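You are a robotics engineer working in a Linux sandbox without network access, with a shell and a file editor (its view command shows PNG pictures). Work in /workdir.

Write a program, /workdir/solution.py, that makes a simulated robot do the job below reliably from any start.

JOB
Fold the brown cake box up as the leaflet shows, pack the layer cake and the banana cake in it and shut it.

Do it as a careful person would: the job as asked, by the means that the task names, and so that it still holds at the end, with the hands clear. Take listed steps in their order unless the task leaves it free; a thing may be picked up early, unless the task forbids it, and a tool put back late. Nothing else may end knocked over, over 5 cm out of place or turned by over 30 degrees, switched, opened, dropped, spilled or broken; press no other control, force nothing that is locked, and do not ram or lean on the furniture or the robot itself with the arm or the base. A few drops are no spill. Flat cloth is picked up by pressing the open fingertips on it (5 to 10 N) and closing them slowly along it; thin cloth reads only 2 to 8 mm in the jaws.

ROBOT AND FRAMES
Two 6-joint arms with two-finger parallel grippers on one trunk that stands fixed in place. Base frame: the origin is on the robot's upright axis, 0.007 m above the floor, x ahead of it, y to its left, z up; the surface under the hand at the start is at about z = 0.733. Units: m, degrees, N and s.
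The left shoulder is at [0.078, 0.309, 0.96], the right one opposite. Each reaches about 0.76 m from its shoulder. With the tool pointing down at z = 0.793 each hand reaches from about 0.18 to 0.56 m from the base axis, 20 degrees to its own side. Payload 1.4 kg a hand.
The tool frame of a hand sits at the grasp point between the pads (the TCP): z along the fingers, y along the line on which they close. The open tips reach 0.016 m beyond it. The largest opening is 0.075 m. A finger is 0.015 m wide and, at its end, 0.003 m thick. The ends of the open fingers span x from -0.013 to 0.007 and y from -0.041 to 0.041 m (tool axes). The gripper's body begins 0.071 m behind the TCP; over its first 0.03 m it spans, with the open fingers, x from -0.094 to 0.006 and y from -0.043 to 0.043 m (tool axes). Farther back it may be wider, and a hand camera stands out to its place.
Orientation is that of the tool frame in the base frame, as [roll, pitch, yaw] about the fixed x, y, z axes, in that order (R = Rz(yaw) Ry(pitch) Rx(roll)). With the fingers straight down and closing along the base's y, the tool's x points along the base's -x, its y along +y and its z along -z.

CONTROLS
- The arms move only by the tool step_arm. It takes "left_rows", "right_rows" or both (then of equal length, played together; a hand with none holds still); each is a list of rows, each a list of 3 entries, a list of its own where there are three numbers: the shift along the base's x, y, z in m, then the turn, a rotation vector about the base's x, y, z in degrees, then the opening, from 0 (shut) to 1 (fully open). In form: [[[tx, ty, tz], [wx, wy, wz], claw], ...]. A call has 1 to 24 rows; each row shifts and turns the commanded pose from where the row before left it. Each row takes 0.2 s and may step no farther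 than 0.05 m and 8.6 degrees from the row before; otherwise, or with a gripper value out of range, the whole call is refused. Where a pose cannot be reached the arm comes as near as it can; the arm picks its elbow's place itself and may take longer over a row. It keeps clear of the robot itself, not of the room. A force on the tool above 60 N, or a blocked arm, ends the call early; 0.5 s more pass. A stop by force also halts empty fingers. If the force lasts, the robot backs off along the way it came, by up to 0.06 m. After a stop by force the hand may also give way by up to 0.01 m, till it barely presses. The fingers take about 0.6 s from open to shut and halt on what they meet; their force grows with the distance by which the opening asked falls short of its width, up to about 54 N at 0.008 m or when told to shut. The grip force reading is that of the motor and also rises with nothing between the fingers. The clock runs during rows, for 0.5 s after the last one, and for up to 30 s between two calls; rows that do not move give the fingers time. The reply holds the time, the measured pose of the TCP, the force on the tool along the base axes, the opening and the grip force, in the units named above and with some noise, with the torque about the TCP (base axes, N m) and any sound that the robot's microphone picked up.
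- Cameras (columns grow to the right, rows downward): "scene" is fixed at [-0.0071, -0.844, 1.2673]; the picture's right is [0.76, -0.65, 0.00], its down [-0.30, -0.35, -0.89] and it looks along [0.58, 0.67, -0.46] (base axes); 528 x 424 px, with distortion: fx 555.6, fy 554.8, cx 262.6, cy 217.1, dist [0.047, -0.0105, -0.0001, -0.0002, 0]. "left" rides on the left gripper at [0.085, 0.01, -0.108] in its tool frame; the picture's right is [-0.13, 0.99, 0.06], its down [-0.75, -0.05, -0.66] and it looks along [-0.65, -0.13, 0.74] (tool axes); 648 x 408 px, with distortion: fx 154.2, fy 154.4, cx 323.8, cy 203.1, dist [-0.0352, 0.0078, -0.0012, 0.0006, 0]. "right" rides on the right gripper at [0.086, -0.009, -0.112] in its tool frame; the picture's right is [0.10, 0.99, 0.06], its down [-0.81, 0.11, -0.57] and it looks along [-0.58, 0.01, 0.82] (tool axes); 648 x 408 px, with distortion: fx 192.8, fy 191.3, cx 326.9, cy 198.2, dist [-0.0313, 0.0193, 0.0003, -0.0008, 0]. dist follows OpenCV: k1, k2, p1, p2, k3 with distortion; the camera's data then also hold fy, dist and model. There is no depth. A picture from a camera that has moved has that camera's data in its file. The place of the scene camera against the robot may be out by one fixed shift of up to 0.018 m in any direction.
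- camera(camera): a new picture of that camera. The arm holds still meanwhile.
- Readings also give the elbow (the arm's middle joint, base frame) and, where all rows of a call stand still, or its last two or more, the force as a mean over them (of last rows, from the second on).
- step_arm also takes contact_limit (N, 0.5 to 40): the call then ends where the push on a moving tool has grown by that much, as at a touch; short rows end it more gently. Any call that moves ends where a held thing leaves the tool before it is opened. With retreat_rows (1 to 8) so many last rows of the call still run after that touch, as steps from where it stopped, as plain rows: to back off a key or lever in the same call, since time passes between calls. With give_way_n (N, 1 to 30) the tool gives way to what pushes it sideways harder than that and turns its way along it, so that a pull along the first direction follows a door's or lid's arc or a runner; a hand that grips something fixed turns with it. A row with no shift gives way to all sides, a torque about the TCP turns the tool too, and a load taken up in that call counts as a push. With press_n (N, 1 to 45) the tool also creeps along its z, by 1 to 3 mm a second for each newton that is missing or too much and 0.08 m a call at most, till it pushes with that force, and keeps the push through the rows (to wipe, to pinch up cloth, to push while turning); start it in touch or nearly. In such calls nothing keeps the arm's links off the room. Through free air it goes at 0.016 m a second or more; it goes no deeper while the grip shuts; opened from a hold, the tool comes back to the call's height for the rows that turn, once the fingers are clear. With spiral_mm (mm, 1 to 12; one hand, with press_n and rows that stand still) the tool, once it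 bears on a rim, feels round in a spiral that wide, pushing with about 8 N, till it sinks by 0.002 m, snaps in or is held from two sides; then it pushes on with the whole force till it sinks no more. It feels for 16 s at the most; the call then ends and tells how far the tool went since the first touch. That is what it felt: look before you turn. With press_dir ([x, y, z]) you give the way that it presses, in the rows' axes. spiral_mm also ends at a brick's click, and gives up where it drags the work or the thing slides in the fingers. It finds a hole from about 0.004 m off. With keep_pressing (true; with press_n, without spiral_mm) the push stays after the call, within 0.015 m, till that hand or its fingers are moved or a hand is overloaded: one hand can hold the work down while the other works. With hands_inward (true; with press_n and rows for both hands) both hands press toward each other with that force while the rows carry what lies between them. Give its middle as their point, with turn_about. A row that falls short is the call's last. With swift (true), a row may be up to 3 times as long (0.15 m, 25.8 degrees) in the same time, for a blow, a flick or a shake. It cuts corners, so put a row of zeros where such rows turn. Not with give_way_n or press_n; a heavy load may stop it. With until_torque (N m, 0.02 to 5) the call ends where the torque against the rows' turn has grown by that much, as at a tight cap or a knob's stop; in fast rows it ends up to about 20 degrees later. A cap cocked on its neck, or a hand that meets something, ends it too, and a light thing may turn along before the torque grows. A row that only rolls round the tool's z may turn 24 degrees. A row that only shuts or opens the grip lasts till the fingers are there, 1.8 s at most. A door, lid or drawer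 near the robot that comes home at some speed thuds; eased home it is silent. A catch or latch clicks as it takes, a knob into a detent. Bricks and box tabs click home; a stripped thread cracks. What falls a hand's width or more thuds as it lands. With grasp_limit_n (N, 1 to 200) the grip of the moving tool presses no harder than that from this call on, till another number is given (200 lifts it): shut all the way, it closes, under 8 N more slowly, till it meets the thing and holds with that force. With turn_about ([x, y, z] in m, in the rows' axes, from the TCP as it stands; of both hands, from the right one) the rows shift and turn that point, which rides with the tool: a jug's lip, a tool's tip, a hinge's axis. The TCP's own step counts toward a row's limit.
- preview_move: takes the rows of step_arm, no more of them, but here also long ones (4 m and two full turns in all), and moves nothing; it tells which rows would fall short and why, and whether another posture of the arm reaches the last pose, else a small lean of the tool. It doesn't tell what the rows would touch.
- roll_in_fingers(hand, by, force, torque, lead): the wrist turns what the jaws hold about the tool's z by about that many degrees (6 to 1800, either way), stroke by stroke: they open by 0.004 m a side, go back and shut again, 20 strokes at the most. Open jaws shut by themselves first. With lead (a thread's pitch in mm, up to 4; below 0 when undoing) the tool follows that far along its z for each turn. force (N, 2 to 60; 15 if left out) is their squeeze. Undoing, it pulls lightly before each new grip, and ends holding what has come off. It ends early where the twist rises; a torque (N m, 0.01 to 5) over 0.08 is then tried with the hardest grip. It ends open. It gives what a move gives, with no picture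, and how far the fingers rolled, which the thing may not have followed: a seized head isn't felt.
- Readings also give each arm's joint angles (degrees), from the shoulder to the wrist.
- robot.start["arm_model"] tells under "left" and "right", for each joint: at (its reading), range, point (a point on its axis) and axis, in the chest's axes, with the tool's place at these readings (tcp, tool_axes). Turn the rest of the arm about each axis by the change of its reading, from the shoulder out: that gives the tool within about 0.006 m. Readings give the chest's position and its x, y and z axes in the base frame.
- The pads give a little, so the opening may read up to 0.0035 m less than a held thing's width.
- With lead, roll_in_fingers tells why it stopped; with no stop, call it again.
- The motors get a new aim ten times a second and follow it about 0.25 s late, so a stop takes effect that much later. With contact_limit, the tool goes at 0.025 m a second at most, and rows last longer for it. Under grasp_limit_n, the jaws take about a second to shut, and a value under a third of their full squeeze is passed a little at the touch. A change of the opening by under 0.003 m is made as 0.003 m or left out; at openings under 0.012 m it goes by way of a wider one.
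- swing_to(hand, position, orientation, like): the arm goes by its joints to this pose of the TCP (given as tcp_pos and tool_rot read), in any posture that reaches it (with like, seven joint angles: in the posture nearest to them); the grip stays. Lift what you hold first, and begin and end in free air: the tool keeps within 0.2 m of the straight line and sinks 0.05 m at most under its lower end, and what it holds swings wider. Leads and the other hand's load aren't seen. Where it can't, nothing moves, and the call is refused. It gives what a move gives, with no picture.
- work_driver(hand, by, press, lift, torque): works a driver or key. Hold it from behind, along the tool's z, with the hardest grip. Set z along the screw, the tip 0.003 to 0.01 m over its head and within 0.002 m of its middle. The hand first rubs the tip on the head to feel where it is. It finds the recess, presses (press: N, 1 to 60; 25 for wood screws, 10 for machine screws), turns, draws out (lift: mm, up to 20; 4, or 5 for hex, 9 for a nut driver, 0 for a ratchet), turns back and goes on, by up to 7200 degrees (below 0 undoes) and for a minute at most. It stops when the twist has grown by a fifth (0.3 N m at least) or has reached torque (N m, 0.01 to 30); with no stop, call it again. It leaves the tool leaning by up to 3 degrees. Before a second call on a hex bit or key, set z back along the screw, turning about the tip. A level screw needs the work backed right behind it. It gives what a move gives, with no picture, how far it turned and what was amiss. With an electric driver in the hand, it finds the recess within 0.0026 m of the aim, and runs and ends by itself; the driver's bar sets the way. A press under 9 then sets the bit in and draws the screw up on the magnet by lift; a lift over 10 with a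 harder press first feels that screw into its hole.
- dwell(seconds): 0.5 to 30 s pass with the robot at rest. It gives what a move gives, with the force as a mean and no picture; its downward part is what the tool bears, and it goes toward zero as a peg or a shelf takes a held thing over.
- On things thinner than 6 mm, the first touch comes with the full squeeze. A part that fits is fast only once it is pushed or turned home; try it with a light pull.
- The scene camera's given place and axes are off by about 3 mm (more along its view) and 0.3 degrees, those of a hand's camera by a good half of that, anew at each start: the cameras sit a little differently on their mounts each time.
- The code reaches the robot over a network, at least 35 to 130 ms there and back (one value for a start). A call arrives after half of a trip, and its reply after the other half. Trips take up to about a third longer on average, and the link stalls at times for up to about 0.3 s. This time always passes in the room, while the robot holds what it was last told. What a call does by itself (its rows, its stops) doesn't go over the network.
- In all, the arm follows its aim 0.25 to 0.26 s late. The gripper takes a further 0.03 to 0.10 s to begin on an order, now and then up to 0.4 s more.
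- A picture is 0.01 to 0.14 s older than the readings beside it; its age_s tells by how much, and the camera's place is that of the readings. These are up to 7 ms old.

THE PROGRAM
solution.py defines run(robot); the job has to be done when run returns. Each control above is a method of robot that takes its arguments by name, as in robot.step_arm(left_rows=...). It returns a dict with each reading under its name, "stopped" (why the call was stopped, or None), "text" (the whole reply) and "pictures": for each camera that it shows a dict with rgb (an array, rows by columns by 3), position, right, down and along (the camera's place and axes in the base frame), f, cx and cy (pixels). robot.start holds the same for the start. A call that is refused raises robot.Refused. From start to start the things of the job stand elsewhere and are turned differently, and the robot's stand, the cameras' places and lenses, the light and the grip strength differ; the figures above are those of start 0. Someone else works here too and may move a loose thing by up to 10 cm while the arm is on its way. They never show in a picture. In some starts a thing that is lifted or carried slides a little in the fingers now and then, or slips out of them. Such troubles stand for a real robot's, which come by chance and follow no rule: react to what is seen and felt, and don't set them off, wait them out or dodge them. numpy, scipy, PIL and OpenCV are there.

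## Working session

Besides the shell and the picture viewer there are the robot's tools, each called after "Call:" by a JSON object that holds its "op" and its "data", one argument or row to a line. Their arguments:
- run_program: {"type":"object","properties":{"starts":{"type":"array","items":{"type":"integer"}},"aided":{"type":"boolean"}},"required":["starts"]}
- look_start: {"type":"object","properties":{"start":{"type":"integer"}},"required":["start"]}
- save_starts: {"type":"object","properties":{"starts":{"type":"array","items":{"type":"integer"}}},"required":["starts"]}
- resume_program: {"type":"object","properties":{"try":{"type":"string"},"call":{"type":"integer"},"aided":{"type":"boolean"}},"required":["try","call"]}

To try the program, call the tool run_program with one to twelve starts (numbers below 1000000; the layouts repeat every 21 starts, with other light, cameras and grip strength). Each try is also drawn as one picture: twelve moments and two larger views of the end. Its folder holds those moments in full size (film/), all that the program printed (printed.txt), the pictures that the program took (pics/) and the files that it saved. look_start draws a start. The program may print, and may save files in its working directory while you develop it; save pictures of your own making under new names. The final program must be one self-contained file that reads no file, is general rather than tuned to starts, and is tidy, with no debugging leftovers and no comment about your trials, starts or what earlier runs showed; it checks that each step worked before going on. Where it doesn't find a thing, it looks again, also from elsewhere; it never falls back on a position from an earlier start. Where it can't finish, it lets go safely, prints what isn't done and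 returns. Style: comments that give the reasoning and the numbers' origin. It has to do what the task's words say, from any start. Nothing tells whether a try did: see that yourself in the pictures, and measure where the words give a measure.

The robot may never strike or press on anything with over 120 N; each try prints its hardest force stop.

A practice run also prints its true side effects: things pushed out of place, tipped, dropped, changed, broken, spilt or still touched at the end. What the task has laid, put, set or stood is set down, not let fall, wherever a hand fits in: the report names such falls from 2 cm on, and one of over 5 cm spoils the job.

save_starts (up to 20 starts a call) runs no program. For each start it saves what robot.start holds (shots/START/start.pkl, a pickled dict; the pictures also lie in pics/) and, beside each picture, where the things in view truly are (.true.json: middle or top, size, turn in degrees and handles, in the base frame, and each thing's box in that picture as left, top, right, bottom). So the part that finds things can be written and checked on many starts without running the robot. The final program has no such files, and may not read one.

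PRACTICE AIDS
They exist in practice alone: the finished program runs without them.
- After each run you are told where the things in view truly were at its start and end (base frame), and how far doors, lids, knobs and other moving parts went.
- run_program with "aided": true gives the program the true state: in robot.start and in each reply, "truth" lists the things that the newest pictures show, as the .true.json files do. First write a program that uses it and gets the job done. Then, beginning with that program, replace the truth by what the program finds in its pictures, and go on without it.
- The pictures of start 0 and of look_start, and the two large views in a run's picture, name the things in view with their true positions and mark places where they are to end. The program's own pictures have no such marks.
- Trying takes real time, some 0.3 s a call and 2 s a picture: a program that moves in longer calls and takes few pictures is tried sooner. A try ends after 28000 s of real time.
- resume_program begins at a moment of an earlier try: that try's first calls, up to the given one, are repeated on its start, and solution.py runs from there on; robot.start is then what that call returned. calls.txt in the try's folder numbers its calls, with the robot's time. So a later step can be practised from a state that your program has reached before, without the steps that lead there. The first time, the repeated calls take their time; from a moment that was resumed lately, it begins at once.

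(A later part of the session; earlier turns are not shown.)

```bash
cd /workdir/dev && ls -la && wc -l *.py && cat b.sh n.sh && cat kin.py model.py
```

```text
total 204
drwxr-xr-x 2 agent agent  4096 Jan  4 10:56 .
drwxr-xr-x 7 agent agent  4096 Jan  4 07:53 ..
-rwxr-xr-x 1 agent agent   181 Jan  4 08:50 b.sh
-rw-r--r-- 1 agent agent  4046 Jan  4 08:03 cal0.py
-rw-r--r-- 1 agent agent  1796 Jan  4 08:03 cal1.py
-rw-r--r-- 1 agent agent   972 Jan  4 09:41 ck.py
-rw-r--r-- 1 agent agent 29659 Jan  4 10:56 ckpt.py
-rw-r--r-- 1 agent agent   952 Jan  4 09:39 cmdtrack.py
-rw-r--r-- 1 agent agent   914 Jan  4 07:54 common.py
-rw-r--r-- 1 agent agent  1905 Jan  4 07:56 e1.py
-rw-r--r-- 1 agent agent  2930 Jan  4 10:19 e10.py
-rw-r--r-- 1 agent agent  9231 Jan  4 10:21 e11.py
-rw-r--r-- 1 agent agent  3776 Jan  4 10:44 e12.py
-rw-r--r-- 1 agent agent  2876 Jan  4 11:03 e13.py
-rw-r--r-- 1 agent agent  1311 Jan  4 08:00 e2.py
-rw-r--r-- 1 agent agent  2206 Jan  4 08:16 e3.py
-rw-r--r-- 1 agent agent  3059 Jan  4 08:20 e4.py
-rw-r--r-- 1 agent agent  3289 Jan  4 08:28 e5.py
-rw-r--r-- 1 agent agent  1517 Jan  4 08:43 e6.py
-rw-r--r-- 1 agent agent  1042 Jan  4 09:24 e7.py
-rw-r--r-- 1 agent agent  4219 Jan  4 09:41 e8.py
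-rw-r--r-- 1 agent agent  1863 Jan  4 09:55 e9.py
-rw-r--r-- 1 agent agent  8368 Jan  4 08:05 est.py
-rw-r--r-- 1 agent agent  1011 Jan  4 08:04 fr.py
-rw-r--r-- 1 agent agent  2394 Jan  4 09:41 harness.py
-rw-r--r-- 1 agent agent  3020 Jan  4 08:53 kin.py
-rw-r--r-- 1 agent agent   938 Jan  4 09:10 lg.py
-rw-r--r-- 1 agent agent  1416 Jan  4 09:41 mock.py
-rw-r--r-- 1 agent agent  3258 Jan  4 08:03 model.py
-rwxr-xr-x 1 agent agent   235 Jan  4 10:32 n.sh
-rw-r--r-- 1 agent agent  1320 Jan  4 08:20 pic.py
-rw-r--r-- 1 agent agent  7830 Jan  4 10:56 rig.py
-rw-r--r-- 1 agent agent   794 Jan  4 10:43 tab.py
-rw-r--r-- 1 agent agent  1143 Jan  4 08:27 top.py
-rw-r--r-- 1 agent agent  5722 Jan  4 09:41 x.py
-rw-r--r-- 1 agent agent  5865 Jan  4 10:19 y.py
    63 cal0.py
    27 cal1.py
    14 ck.py
     2 ckpt.py
    20 cmdtrack.py
    19 common.py
    38 e1.py
    29 e10.py
    97 e11.py
    40 e12.py
    28 e13.py
    22 e2.py
    36 e3.py
    50 e4.py
    49 e5.py
    23 e6.py
    18 e7.py
    46 e8.py
    23 e9.py
   160 est.py
    22 fr.py
    49 harness.py
    99 kin.py
    10 lg.py
    24 mock.py
    68 model.py
    20 pic.py
   149 rig.py
     9 tab.py
    19 top.py
    95 x.py
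    69 y.py
  1437 total
#!/bin/bash
cd /workdir/dev; cat kin.py model.py est.py rig.py harness.py x.py y.py $@ > ../solution.py; python3 -c "import sys; sys.path.insert(0,'..'); import solution"; date +%T
#!/bin/bash
# print the notes of the newest run (or of the given one)
d=${1:-$(ls -d /workdir/runs/* | sort -V | tail -1)}; echo $d; sed -E 's/ +/ /g; s/\[ /[/g; s/ \]/]/g; s/ [RL](FE|S|BE)=(89|90|91)//g; s/ FW=(89|90)//' $d/notes.txt
import re
import numpy as np
import cv2
from scipy.spatial.transform import Rotation

EX, EY, EZ = np.eye(3)


def unit(v):
    v = np.asarray(v, float)
    return v / (np.linalg.norm(v) + 1e-12)


def rot(axis, degrees):
    return cv2.Rodrigues(unit(axis) * np.radians(degrees))[0]


def rotvec(R):
    """Rotation vector of a matrix, in degrees."""
    return np.degrees(Rotation.from_matrix(R).as_rotvec())


def pose(R=None, p=(0, 0, 0)):
    T = np.eye(4)
    if R is not None:
        T[:3, :3] = R
    T[:3, 3] = p
    return T


def inv(T):
    return pose(T[:3, :3].T, -T[:3, :3].T @ T[:3, 3])


def apply(T, points):
    return np.asarray(points, float) @ T[:3, :3].T + T[:3, 3]


def blend(A, B, t):
    w = rotvec(B[:3, :3] @ A[:3, :3].T)
    return pose(rot(w, t * np.linalg.norm(w)) @ A[:3, :3], A[:3, 3] + t * (B[:3, 3] - A[:3, 3]))


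SIDE = {"left": 1, "right": -1}
SHOULDER_OUT, UPPER, FORE, FORE_UP, WRIST = 0.02, 0.264, 0.245, 0.06, 0.074
TOOL = np.array([0.044, 0.0, 0.1663])
LOW = np.array([-148.0, -88, 14, -88, -88, -118])
HIGH = np.array([148.0, 118, 175, 88, 88, 118])


def foot(hand):
    return np.array([0.06, 0.3 * SIDE[hand], 0.96])


def joints(hand, reply):
    q = reply[hand + "_joint angles"]
    s = -SIDE[hand]
    return np.array([s * q[0], q[1], q[3], q[4], s * (q[5] - 90), s * q[6]])


def chain(hand, q):
    """Tool pose, and a point and the direction of each joint's axis."""
    R1 = rot(EZ, q[0])
    R2 = R1 @ rot(EY, q[1])
    R3 = R2 @ rot(EY, q[2])
    R4 = R3 @ rot(EY, q[3])
    R5 = R4 @ rot(EX, q[4])
    R6 = R5 @ rot(EZ, q[5])
    p1 = foot(hand)
    p2 = p1 + R1[:, 0] * SHOULDER_OUT
    p3 = p2 + R2[:, 2] * UPPER
    p4 = p3 + R3[:, 2] * FORE - R3[:, 0] * FORE_UP
    p5 = p4 + R4[:, 2] * WRIST
    axes = np.array([EZ, R1[:, 1], R1[:, 1], R1[:, 1], R4[:, 0], R5[:, 2]])
    return pose(R6, p5 + R6 @ TOOL), np.array([p1, p2, p3, p4, p5, p5]), axes


def solve(hand, T):
    """Joint angles for a tool pose (elbow up, wrist unflipped) and how many degrees are left to the nearest stop."""
    R = T[:3, :3]
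    w = T[:3, 3] - R @ TOOL - foot(hand)
    q1 = np.degrees(np.arctan2(w[1], w[0]))
    M = rot(EZ, -q1) @ R
    pitch = np.arctan2(M[0, 2], M[2, 2]) % (2 * np.pi)
    q5 = -np.degrees(np.arcsin(np.clip(M[1, 2], -1, 1)))
    q6 = np.degrees(np.arctan2(M[1, 0], M[1, 1]))
    r = np.hypot(w[0], w[1]) - SHOULDER_OUT - WRIST * np.sin(pitch)
    z = w[2] - WRIST * np.cos(pitch)
    fore = np.hypot(FORE, FORE_UP)
    c = (r * r + z * z - UPPER ** 2 - fore ** 2) / (2 * UPPER * fore)
    bend = np.arccos(np.clip(c, -1, 1))
    q2 = np.arctan2(r, z) - np.arctan2(fore * np.sin(bend), UPPER + fore * np.cos(bend))
    q3 = bend + np.arctan2(FORE_UP, FORE)
    q = np.array([q1, *np.degrees([q2, q3, pitch - q2 - q3]), q5, q6])
    return q, min((q - LOW).min(), (HIGH - q).min()) - 100 * max(c - 1, 0)


def read_pose(hand, reply):
    return pose(Rotation.from_euler("xyz", reply[hand + "_tool_rot"], degrees=True).as_matrix(), reply[hand + "_tcp_pos"])


CARD = 0.003


def build_blank():
    """Each panel as (parent, a point of its crease, the crease's axis, outline), lying flat, in mm."""
    def both(half):
        return half + [(-u, v) for u, v in reversed(half)]
    panels = {
        "base": (None, (0, 0), EX, both([(91.4, -81.5), (91.4, 81.5)])),
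        "front": ("base", (0, 81.5), EX, both([(92.7, 81.5), (92.7, 134.5)])),
        "top": ("front", (0, 134.5), EX, both([(89.3, 134.5), (89.3, 141.3)])),
        "inner": ("top", (0, 141.3), EX, both([(89, 141.3), (86.3, 193.2), (67.5, 193.2), (66, 196.3), (35.5, 196.3), (34, 193.2)])),
        "back": ("base", (0, -81.5), -EX, both([(92.7, -134.5), (92.7, -81.5)])),
        "lid": ("back", (0, -134.5), -EX, both([(87, -287.2), (87, -134.5)])),
        "flap": ("lid", (0, -287.2), -EX, both([(71, -333), (83, -287.2)])),
    }
    for s, name in ((-1, "near "), (1, "far ")):
        ear = [(95, 78.3), (142.5, 78.3), (142.5, 119), (133.3, 139.3), (95, 139.3)]
        wing = [(87, -283), (132.2, -264.5), (132.2, -191.5), (120.5, -168.5), (105.5, -150.5), (87, -139.7)]
        panels[name + "side"] = ("base", (s * 91.4, 0), -s * EY, [(s * u, v) for u, v in ((91.4, -78.3), (144.8, -78.3), (144.8, 78.3), (91.4, 78.3))][::s])
        panels[name + "front ear"] = (name + "side", (0, 78.3), EX, [(s * u, v) for u, v in ear][::s])
        panels[name + "back ear"] = (name + "side", (0, -78.3), -EX, [(s * u, -v) for u, v in ear][::-s])
        panels[name + "wing"] = ("lid", (s * 87, 0), -s * EY, [(s * u, v) for u, v in wing][::s])
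    return {name: (parent, np.array([*at, 0]) / 1000, axis, np.array([[u, v, 0] for u, v in outline]) / 1000)
            for name, (parent, at, axis, outline) in panels.items()}


PANELS = build_blank()
CREASES = [name for name in PANELS if name != "base"]


def panel_frames(angles):
    """For each panel, the move from its flat place to its folded one, in the box's frame."""
    frames = {"base": np.eye(4)}
    for name in CREASES:
        parent, at, axis, _ = PANELS[name]
        R = rot(axis, angles.get(name, 0.0))
        frames[name] = frames[parent] @ pose(R, at - R @ at)
    return frames


def within(outline, points):
    """Which of the points (u, v) lie inside a panel's outline."""
    a, b = outline[:, None, :2], np.roll(outline, -1, 0)[:, None, :2]
    u, v = points[:, 0], points[:, 1]
    straddles = (a[..., 1] > v) != (b[..., 1] > v)
    cut = a[..., 0] + (v - a[..., 1]) * (b[..., 0] - a[..., 0]) / (b[..., 1] - a[..., 1] + 1e-12)
    return (straddles & (u < cut)).sum(0) % 2 == 1


def edge_marks(spacing=0.006):
    """Points along each panel's cut edges, with the edge's outward direction."""
    marks = {}
    for name, (_, _, _, outline) in PANELS.items():
        points, outward = [], []
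        for a, b in zip(outline, np.roll(outline, -1, 0)):
            n = int(np.linalg.norm(b - a) / spacing)
            points += [a + (b - a) * (i + 0.5) / n for i in range(n)]
            outward += [np.cross(unit(b - a), EZ)] * n
        points, outward = np.array(points), np.array(outward)
        joined = np.any([within(p[3], points + 0.0005 * outward) for p in PANELS.values()], 0)
        marks[name] = points, outward, joined
    return marks


MARKS = edge_marks()
```

```bash
cd /workdir/dev && cat rig.py harness.py x.py y.py
```

```text
STIFF = np.array([80.0, 80, 80, 10, 10, 10])
FLEX = 0.15
TIP = np.array([0, 0, 0.016])
JAWS = 0.075


def aim(z, y):
    """Tool axes with the fingers along z, closing as nearly along y as that allows."""
    z = unit(z)
    y = unit(np.asarray(y, float) - np.dot(y, z) * z)
    return np.column_stack([np.cross(y, z), y, z])


def placed(R, point, at=TIP):
    """The tool pose that puts the tool's point `at` on `point`."""
    return pose(R, np.asarray(point, float) - R @ at)


class Rig:
    def __init__(self, robot):
        self.robot, self.belief = robot, Belief()
        self.reply = robot.start
        self.command = {h: read_pose(h, robot.start) for h in SIDE}
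        self.goal, self.ordered = dict(self.command), dict(self.command)
        self.unsure = set()
        self.push = {h: np.zeros(3) for h in SIDE}
        self.contact = {h: TIP for h in SIDE}
        self.trim = {h: np.zeros(6) for h in SIDE}
        self.gap = {h: JAWS for h in SIDE}

    def q(self, hand):
        return joints(hand, self.reply)

    def levers(self, hand, q):
        """How far the point of contact moves for a radian of each joint."""
        M, points, axes = chain(hand, q)
        return np.cross(axes, apply(M, self.contact[hand]) - points)

    def tool(self, hand):
        q = self.q(hand)
        flex = -FLEX * np.degrees(self.levers(hand, q) @ self.push[hand] / STIFF)
        return self.belief.correction(hand, q, slack=flex) @ read_pose(hand, self.reply)

    def miss(self, hand):
        return apply(self.goal[hand], self.contact[hand]) - apply(self.tool(hand), self.contact[hand])

    def needed(self, hand, limit, gain=0.8):
        """The push that would bring a loaded fingertip to its goal."""
        J = self.levers(hand, self.q(hand))
        push = self.push[hand] + gain * np.linalg.solve(J.T @ (J / STIFF[:, None]) + 0.0007 * np.eye(3), self.miss(hand))
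        return push * min(1, limit / (np.linalg.norm(push) + 1e-9))

    def view(self, name):
        return View(name, self.robot.camera(camera=name)["pictures"][name], {h: self.q(h) for h in SIDE})

    def joints_for(self, hand, T):
        q, room = solve(hand, T)
        for _ in range(2):
            q, room = solve(hand, inv(self.belief.correction(hand, q)) @ T)
        return q, room

    def order(self, hand, T, push):
        q, room = self.joints_for(hand, T)
        if room < (-4 if MOCK else -8): raise RuntimeError('MARGIN %s %s' % (hand, np.round(q)))
        return chain(hand, np.clip(q + self.trim[hand] + np.degrees(self.levers(hand, q) @ push / STIFF), LOW + 0.5, HIGH - 0.5))[0]

    def move(self, hand, path=None, gap=None, push=None, speed=0.15, **options):
        return self.moves({hand: (path, gap, push)}, speed, **options)

    def moves(self, plans, speed=0.15, **options):
        """Each hand goes through its poses, openings and pushes; the hands keep in step, pose by pose."""
        legs = max(len(p) if isinstance(p, list) else 1 for plan in plans.values() for p in plan)
        def spread(value, now):
            return value if isinstance(value, list) else [now if value is None else value] * legs
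        plans = {h: list(zip(spread(T, self.goal[h]), spread(g, self.gap[h]), spread(f, self.push[h]))) for h, (T, g, f) in plans.items()}
        steps = []
        for leg in range(legs):
            n = 1
            for h in plans:
                A, T = self.goal[h], plans[h][leg][0]
                n = max(n, np.linalg.norm((T - A)[:3, 3]) / (0.2 * speed), np.linalg.norm(rotvec(T[:3, :3] @ A[:3, :3].T)) / min(7.5, 80 * speed),
                        np.linalg.norm(plans[h][leg][2] - self.push[h]) / 2.5)
            for t in np.linspace(0, 1, int(np.ceil(n)) + 1)[1:]:
                steps.append({})
                for h in plans:
                    T, gap, push = plans[h][leg]
                    steps[-1][h] = (self.order(h, blend(self.goal[h], T, t), self.push[h] + (push - self.push[h]) * t), self.gap[h] + (gap - self.gap[h]) * t)
            for h in plans:
                self.goal[h], self.gap[h], self.push[h] = plans[h][leg]
        return self.play(steps, options)

    def play(self, steps, options):
        """Sends orders as rows. The robot forgets both hands' orders when it stops early, so the rest is then sent anew."""
        troubles = 0
        while steps:
            rows, owner = {h: [] for h in steps[0]}, []
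            for i, step in enumerate(steps):
                change = {h: ((M - self.command[h])[:3, 3], rotvec(M[:3, :3] @ self.command[h][:3, :3].T)) for h, (M, _) in step.items()}
                k = 1 + int(max(max(np.linalg.norm(shift) / 0.049, np.linalg.norm(turn) / 8.5) for shift, turn in change.values()))
                if len(owner) + k > 24:
                    break
                owner += [i] * k
                for h, (shift, turn) in change.items():
                    rows[h] += [[(shift / k).tolist(), (turn / k).tolist(), float(np.clip(step[h][1] / JAWS, 0, 1))]] * k
                    self.command[h] = self.ordered[h] = step[h][0]
            self.reply = r = self.robot.step_arm(**{h + "_rows": rows[h] for h in rows}, **options)
            extra = [l for l in r['text'].split('\n') if not l.startswith(('left_', 'right_', 'chest', 'time_s', 'stops so')) and 'joints allow' not in l]
            if extra: OUT.append('LEFT' if 'left the tool' in extra[0] and len(extra) == 1 else str(extra))
            done = owner[-1] + 1
            if r["stopped"]:
                troubles += "left the tool" not in r["stopped"]
                if troubles > 1 or not ("left the tool" in r["stopped"] or "force on" in r["stopped"]): raise RuntimeError('anomaly')
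                self.command = {h: read_pose(h, r) for h in SIDE}
                done = owner[min(int(re.search(r"row (\d+)", r["stopped"])[1]), len(owner)) - 1]
                steps = [{h: (self.ordered[h], self.gap[h]) for h in SIDE} | step for step in steps]
            for h, metres, degrees in re.findall(r"(left|right) hand out of reach.*short by ([\d.]+) m and ([\d.]+) deg", r["text"]):
                M = read_pose(h, r)
                self.command[h] = pose((M if float(degrees) > 1 else self.command[h])[:3, :3], (M if float(metres) > 0.008 else self.command[h])[:3, 3])
                self.unsure.add(h)
                if 'would meet' in r['text']: raise RuntimeError('meet')
            steps = steps[done:]
        return self.reply

    def travel(self, hand, T, gap=None, height=None):
        """Goes up, across by the joints (so the wrist turns the way that its stops allow) and down."""
        A, B = self.goal[hand].copy(), T.copy()
        for M in (A, B):
            M[2, 3] = max(M[2, 3], self.belief.box()[2, 3] + (height or 0.1))
        if hand in self.unsure:
            self.move(hand, A)
            self.command[hand] = read_pose(hand, self.reply)
            self.unsure.discard(hand)
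        a, b = (self.joints_for(hand, M)[0] for M in (A, B))
        way = []
        for t in np.linspace(0, 1, int(np.abs(b - a).max() / 20) + 2):
            way.append(chain(hand, solve(hand, A)[0] * (1 - t) + solve(hand, B)[0] * t)[0])
            way[-1][2, 3] = max(way[-1][2, 3], min(A[2, 3], B[2, 3]))
        return self.move(hand, way + [T], [self.gap[hand]] + [self.gap[hand] if gap is None else gap] * len(way), speed=0.2)

    def settle(self, hand, within=0.0008, rounds=4):
        """Trims the order till the hand, in free air, is where it should be."""
        for _ in range(rounds):
            miss = apply(self.tool(hand), TIP) - apply(self.goal[hand], TIP)
            if np.linalg.norm(miss) < within:
                break
            self.trim[hand] = np.clip(self.trim[hand] + self.joints_for(hand, self.goal[hand])[0] - solve(hand, read_pose(hand, self.reply))[0], -2.5, 2.5)
            self.move(hand)

import pickle, traceback, time
class Rec:
    """Development only: records every call and reply."""
    def __init__(self, robot):
        self.r = robot; self.start = robot.start; self.Refused = robot.Refused
        self.log = [('start', {}, robot.start)]
        self.last = robot.start
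    def __getattr__(self, name):
        def f(**kw):
            out = getattr(self.r, name)(**kw)
            self.log.append((name, kw, out)); self.last = out
            return out
        return f
    def truth(self):
        return {x['name'].replace('brown cake box ', ''): x for x in self.last.get('truth', [])}
NOTES = []
RIG = []
STATES = {}
FIRST = 0
BLOB = None
REC = None
OUT = []
def note(*a):
    a = (*OUT, *a); OUT.clear()
    if RIG: STATES[FIRST + len(REC.log) - 1] = pickle.dumps({k: v for k, v in vars(RIG[0]).items() if k not in ('robot', 'belief')} | dict(belief=vars(RIG[0].belief)))
    NOTES.append('[%d] ' % (FIRST + len(REC.log) - 1) + ' '.join(str(np.round(x, 4)) if isinstance(x, (np.ndarray, float)) else str(x) for x in a))
SHORT = {'right side': 'RS', 'left side': 'LS', 'right front ear': 'RFE', 'left front ear': 'LFE', 'right back ear': 'RBE', 'left back ear': 'LBE',
         'front wall': 'FW', 'wall top': 'WT', 'inner wall': 'IW', 'back wall': 'BW', 'lid': 'LID', 'right lid wing': 'RW', 'left lid wing': 'LW', 'lid flap': 'FL'}
def tstate():
    th = REC.truth(); b = th.get('brown cake box')
    s = 'box %s %s t%s ' % (b['centre'], b['yaw'], b['tilt']) if b else ''
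    return s + ' '.join('%s=%.0f' % (v, th[k]['now']) for k, v in SHORT.items() if k in th and abs(th[k]['now']) > 0.4)
def run(robot):
    global REC
    REC = Rec(robot)
    np.set_printoptions(precision=4, suppress=True, linewidth=200)
    try:
        main(REC)
    except Exception:
        import sys; e = sys.exc_info(); note('EXC', repr(e[1]), ' < '.join('%s:%d' % (f.name, f.lineno) for f in traceback.extract_tb(e[2])[:0:-1])); print(NOTES[-1])
    finally:
        pickle.dump([None] * FIRST + REC.log, open('log.pkl', 'wb')); pickle.dump(STATES, open('states.pkl', 'wb'))
        open('notes.txt', 'w').write('\n'.join(NOTES) + '\n')
def resumed(robot):
    import base64, zlib
    rig = Rig(robot); st = pickle.loads(zlib.decompress(base64.b64decode(BLOB)))
    vars(rig.belief).update(st.pop('belief')); st.pop('reply', None); vars(rig).update(st); RIG.append(rig)
    return rig

def tbox():
    th = REC.truth(); b = th['brown cake box']; yaw = b['yaw'] + 180
    yaw = (yaw + 180) % 360 - 180
    pts = [(np.array(th[k]['pivot']) - b['centre'], a) for k, a in (('left side', 0), ('front wall', 90), ('right side', 180), ('back wall', 270)) if k in th]
    d = [((np.degrees(np.arctan2(p[1], p[0])) - a - yaw + 180) % 360 - 180) for p, a in pts]
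    return np.r_[np.array(b['centre']) * 1000, 0, 0, yaw + np.sum(d) / (len(d) + 1)]
def mm(*p): return np.array(p, float) / 1000
def say(rig, h, s, pt=TIP, B=None):
    B = rig.B if B is None else B
    note(s, h[0], 'goal', np.round(apply(inv(B) @ rig.goal[h], pt) * 1000).astype(int), 'is', np.round(apply(inv(B) @ rig.tool(h), pt) * 1000, 1),
         'w', round(rig.reply[h + '_grip_width'] * 1000, 1), tstate())
def calibrate(robot):
    rig = Rig(robot); bel = rig.belief; RIG.append(rig)
    bel.x[bel.BOX] = tbox()
    q = {h: rig.q(h) for h in SIDE}
    for n in ('scene', 'right', 'left'):
        bel.update([View(n, robot.start['pictures'][n], q)])
    D = np.diag([-1., 1, -1]); res = []
    for h in ('left', 'right'):
        rig.goal[h] = home = rig.tool(h)
    rig.move('right', pose(D, [0.3, -0.42, 0.92]))
    for h in ('left', 'right'):
        b = bel.box()[:3, 3] + [0, 0.1 if h == 'left' else -0.08, 0]
        az = np.degrees(np.arctan2(*(b - foot(h))[1::-1]))
        for yaw, pitch, roll, z, back in [(0, -10, 0, .15, .06), (60, -5, 25, .08, .04), (50, -25, -25, .12, .05), (-60, -5, -25, .09, .04), (-50, -25, 25, .07, .08), (0, 15, 0, .08, .1)]:
            R = rot(EZ, az) @ rot(EY, pitch) @ rot(EX, roll) @ rot(EZ, yaw) @ D
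            T = pose(R, b + [0, 0, z] - back * rot(EZ, az)[:, 0])
            for _ in range(40):
                qq, m = rig.joints_for(h, T)
                if m > 6 and qq[2] > 50: break
                T[:3, 3] -= 0.01 * rot(EZ, az)[:, 0]
            rig.move(h, T, speed=0.2)
            res.append('%d/%d' % bel.update([rig.view(h)]))
        rig.move(h, pose(D, [0.33, 0.2 * SIDE[h], 0.9]))
    note(' '.join(res)); note('box', np.round(bel.x[bel.BOX], 1), 'true', np.round(tbox(), 1))
    rig.B = bel.box()
    return rig
def seq(rig, h, label, moves, pt, key):
    out = []
    for kw in moves:
        rig.move(h, **kw); p = apply(inv(rig.B) @ rig.tool(h), pt) * 1000; th = REC.truth()
        out.append('(%.1f %.0f %.1f)%s' % (*p, '%.0f' % th[key]['now'] if key in th else '?'))
    note(label, ' '.join(out), tstate())

TK = {'near side':'right side','far side':'left side','near front ear':'right front ear','far front ear':'left front ear','near back ear':'right back ear','far back ear':'left back ear',
      'front':'front wall','top':'wall top','inner':'inner wall','back':'back wall','lid':'lid','near wing':'right lid wing','far wing':'left lid wing','flap':'lid flap'}
Z3 = np.zeros(3)
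sind = lambda a: np.sin(np.radians(a)); cosd = lambda a: np.cos(np.radians(a))
def tnow(k):
    for cam in ('right', 'scene', 'left', None):
        th = REC.truth()
        if TK[k] in th: return th[TK[k]]['now']
        if cam and not MOCK: REC.camera(camera=cam)
    return -99
def sync(rig):
    if 'brown cake box' not in REC.truth(): rig.view('scene')
    if not hasattr(rig, 'off'): rig.off = rig.belief.x[rig.belief.BOX] - tbox()
    rig.belief.x[rig.belief.BOX] = tbox() + rig.off
    if MOCK and hasattr(rig, 'want'): rig.belief.x[rig.belief.BOX][[0, 1, 5]] = rig.want
    rig.B = rig.belief.box()
MOCK = False
def drag(rig, h, x, y, yaw, rounds=3):
    out = []
    for i in range(rounds):
        sync(rig); b = rig.belief.x[rig.belief.BOX]; out.append(str(np.round(b[[0, 1, 5]], 1)))
        if np.hypot(b[0] - x, b[1] - y) < 6 and abs(b[5] - yaw) < 3: break
        G = placed(aim([0, 0, -1], [0, 1, 0]), mm(0, -62, 2)); up = pose(None, mm(0, 0, 30))
        B1 = pose(rot(EZ, yaw), mm(x, y, b[2]))
        rig.move(h, up @ rig.B @ G, 0.075); rig.move(h, [rig.B @ G] * 2, push=[Z3, -3 * EZ], speed=0.06)
        d = (B1 @ G - rig.B @ G)[:3, 3]
        rig.move(h, pose(None, 0.008 * unit(d)) @ B1 @ G, speed=0.06)
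        rig.move(h, up @ B1 @ G, push=Z3); rig.want = (x, y, yaw)
    note('drag', *out)
def crease(rig, name, along):
    """Frame on a flat-lying crease: x outward, z up."""
    _, at, axis, _ = PANELS[name]
    return rig.B @ pose(np.column_stack([np.cross(EZ, axis), -axis, EZ]), at + np.abs(axis) * along / 1000)
def lift(rig, h, name, along, L, s, rock=26):
    sync(rig); C = crease(rig, name, along); out = []
    keys = [name] + (['inner'] if name == 'top' else [])
    def log(t): out.append('%s:%s(w%.0f,%.0fN)' % (t, '/'.join('%.0f' % tnow(k) for k in keys), rig.reply[h + '_grip_width'] * 1000, rig.reply[h + '_grip_force']))
    def T(th, o, z, at): return C @ placed(aim([sind(th), 0, -cosd(th)], [s, 0, 0]), mm(o, 0, z), at)
    outer = lambda g, up=0: mm(0, s * g / 2, 16 - up); inner = lambda g: mm(0, -s * g / 2, 16)
    G = min(75, L + 22)
    rig.move(h, T(-2.3, L + 3, 70, outer(G)), G / 1000); rig.move(h, T(-2.3, L + 3, 6, outer(G)), speed=0.08); rig.settle(h); rig.view(h)
    rig.contact[h] = inner(G - 25)
    rig.move(h, [T(-2.3, L + 3, 0, outer(G))] * 2, push=[Z3, -25 * EZ]); rig.contact[h] = inner(G - 7)
    rig.move(h, T(-2.3, L + 7 - G, 3, inner(G - 6)), 0, grasp_limit_n=12); log('shut')
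    g = max(rig.reply[h + '_grip_width'] * 1000, L)
    rig.move(h, [T(th, L - g, 3, inner(g)) for th in np.linspace(0, rock, 6)[1:]]); log('rock')
    rig.gap[h] = max(rig.reply[h + '_grip_width'], 0.05)
    rig.move(h, push=-3 * EZ, gap=rig.gap[h] + 0.001, grasp_limit_n=200); rig.contact[h] = TIP
    rig.move(h, T(0, L + 5, 6, outer(75)), 0.075, Z3); log('free')
    rig.move(h, T(0, L + 5, 70, outer(75))); note(name, *out); sync(rig)

def flip_for(rig, h, make):
    return max((1, -1), key=lambda s: min(rig.joints_for(h, T)[1] for T in make(s)))
def fold(rig, h, name, along, L, final=152, strokes=2, rock=28, to=None):
    sync(rig); out = OUT; C = crease(rig, name, along)
    keys = [name] + (['inner'] if name == 'top' else [])
    def log(t): out.append('%s:%s(w%.0f,%.0fN)' % (t, '/'.join('%.0f' % tnow(k) for k in keys), rig.reply[h + '_grip_width'] * 1000, rig.reply[h + '_grip_force']))
    s = flip_for(rig, h, lambda s: [C @ placed(aim([sind(t), 0, -cosd(t)], [s, 0, 0]), Z3) for t in (0, 30)])
    def T(th, o, z, at): return crease(rig, name, along) @ placed(aim([sind(th), 0, -cosd(th)], [s, 0, 0]), mm(o, 0, z), at)
    outer = lambda g, up=0: mm(0, s * g / 2, 16 - up); inner = lambda g: mm(0, -s * g / 2, 16)
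    G = min(75, L + 22)
    rig.travel(h, T(-2.3, L + 3, 60, outer(G)), G / 1000); rig.move(h, T(-2.3, L + 3, 6, outer(G)), speed=0.08); rig.settle(h); rig.view(h)
    for k in range(strokes):
        rig.contact[h] = inner(G - 25)
        rig.move(h, [T(-2.3, L + 3, 0, outer(G))] * 2, push=[Z3, -25 * EZ]); rig.contact[h] = inner(G - 7)
        rig.move(h, T(-2.3, L + 7 - G, 3, inner(G - 6)), 0, grasp_limit_n=10); 
        g = max(rig.reply[h + '_grip_width'] * 1000, L)
        if rig.reply[h + '_grip_width'] < 0.03 and not MOCK: break
        rig.move(h, [T(th, L - g, 3, inner(g)) for th in np.linspace(0, rock, 6)[1:]]); log('rock')
        rig.gap[h] = max(rig.reply[h + '_grip_width'], 0.04)
        w = rig.gap[h] * 1000
        rig.move(h, [T(rock, L - g, 3, inner(w)), T(rock, L - g, 3, inner(w + 5)), T(rock, L - g + 4, 5, inner(75)), T(0, L + 8, 6, outer(75))], [w / 1000 + 0.003, w / 1000 + 0.006, 0.075, 0.075], [-20 * EZ, -12 * EZ, Z3, Z3], grasp_limit_n=200)
        rig.contact[h] = TIP; log('free'); sync(rig); rig.move(h, T(-2.3, L + 3, 5, outer(G)), G / 1000); rig.settle(h, 0.0015)
    p0 = max(sum(tnow(k) for k in keys), 15); H = L * sind(p0) - 3; fork = lambda phi: H / np.tan(np.radians(phi)) + 3 / sind(phi)
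    rig.move(h, T(0, L * cosd(p0) + 1, 3, outer(L + 6)), (L + 6) / 1000, -6 * EZ)
    part = np.linspace(p0, 90, 12)
    rig.move(h, [T(0, L * cosd(p) + 1.5 * sind(p), L * sind(p), outer(fork(p), H)) for p in part], [fork(p) / 1000 for p in part], [-(7 - p / 20) * EZ for p in part], speed=0.06); log('fork'); rig.move(h, gap=0); log('shut')
    sync(rig); z = apply(inv(rig.B) @ rig.tool(h), TIP)[2] * 1000; out.append('z%.0f' % z)
    up = lambda th: T(th, -z * sind(th), z * cosd(th), TIP)
    rig.move(h, [up(t) for t in np.linspace(0, rock, 4)]); rig.reply = rig.robot.dwell(seconds=3); log('over')
    if not final: return s
    rig.move(h, up(0)); rig.move(h, T(0, 0, z, inner(40)), 0.04, Z3); log('rest'); sync(rig)
    if to:
        carry(rig, h, *to, v=along); rig.travel(h, T(0, -43, 20, inner(75)), 0.075, 0.07)
    d, r = 43, 21
    rig.contact[h] = inner(50)
    rig.move(h, [T(0, -d, 20, inner(75)), T(0, -d, 8, inner(75))], 0.075); rig.settle(h); sync(rig); rig.move(h, [T(0, -d, 3, inner(75))] * 2, 0.075, [Z3, -22 * EZ])
    rig.move(h, [T(0, -d, 3, inner(g)) for g in (68, 61, 54, 47)], [g / 1000 for g in (68, 61, 54, 47)]); log('up')
    def at(phi):
        e = np.array([d + r * cosd(phi) + 1.5 * sind(phi), r * sind(phi) - 1.5 * cosd(phi) - 1.5]); g = np.linalg.norm(e)
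        return T(np.degrees(np.arctan2(e[1], e[0])), -d, 3, inner(g)), g / 1000
    rig.contact[h] = inner(30)
    P = [(T(t, -d, 3, inner(d * cosd(t) + 2)), (d * cosd(t) + 2) / 1000) for t in (7, 14, 21)] + [at(p) for p in np.linspace(120, final, 4)]
    rig.move(h, [p[0] for p in P], [p[1] for p in P]); log('fold'); P.append(at(final + (0 if MOCK else np.clip(final - tnow(name), -10, 20)))); rig.contact[h] = TIP; rig.move(h, *P[-1], -(40 if 'side' in name else 25) * EZ); rig.reply = rig.robot.dwell(seconds=8); log('held')
    rig.move(h, [p[0] for p in P[::-1]] + [T(0, -d, 3, inner(60))] * 2, [p[1] for p in P[::-1]] + [0.06] * 2, [-22 * EZ] * 9 + [Z3]); rig.contact[h] = TIP
    rig.move(h, T(0, -d, 80, inner(60))); log('rest'); note(name, tstate())
def carry(rig, h, x, y, yaw, v=-50):
    sync(rig); b = rig.belief.x[rig.belief.BOX]; B1 = pose(rot(EZ, yaw), mm(x, y, b[2])); up = pose(None, mm(0, 0, 60))
    G = lambda s: placed(aim([0, 0, -1], [s, 0, 0]), mm(-91.4, v, 14))
    G = G(flip_for(rig, h, lambda s: [rig.B @ G(s), B1 @ G(s)]))
    rig.travel(h, rig.B @ G, 0.07, 0.08); rig.move(h, gap=0); G = pose(None, mm(0, 0, 3)) @ G
    rig.move(h, [blend(rig.B, B1, t) @ G for t in (0.25, 0.5, 0.75, 1)], speed=0.08); rig.settle(h, 0.002); rig.move(h, gap=0.07); rig.move(h, up @ B1 @ G)
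    rig.want = (x, y, yaw); sync(rig); note('carry', np.round(rig.belief.x[rig.belief.BOX][[0, 1, 5]], 1))
def ear(rig, h, name, final=135, a0=15):
    sync(rig); su, sv = (-1 if 'near' in name else 1), (1 if 'front' in name else -1); out = []
    def T(a, z, s):
        d = np.array([-su * sind(a), sv * cosd(a), 0])
        return rig.B @ placed(aim(-EZ, s * np.cross(d, EZ)), mm(su * 91.4, sv * 78.3, z) + 0.047 * d)
    s = flip_for(rig, h, lambda s: [T(15, 32, s), T(80, 32, s), T(final, 32, s)])
    rig.travel(h, T(a0, 32, s), 0.065); rig.view(h); rig.move(h, gap=0)
    rig.move(h, [T(a, 32, s) for a in np.linspace(a0, final, 18)], push=-3 * EZ); rig.reply = rig.robot.dwell(seconds=6); a = tnow(name); f = tstate()
    rig.move(h, [T(a, 32, s) for a in np.linspace(final, 90, 8)], push=Z3); rig.move(h, gap=0.025); rig.move(h, T(88, 80, s)); note(name, 'at', a, tstate())

D = np.diag([-1., 1, -1])
def hold(rig, h, u, v, F=15):
    R = aim([0.2, -0.6 * SIDE[h], -1], [-SIDE[h] * -1, 0, 0]); sync(rig)
    rig.travel(h, rig.B @ placed(R, mm(u, v, 20)), 0); rig.move(h, [rig.B @ placed(R, mm(u, v, 5))] * 2, push=[Z3, -F * EZ])
def away(rig, h):
    rig.move(h, push=Z3); rig.travel(h, pose(D, [0.33, 0.33 * SIDE[h], 0.9]))
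```

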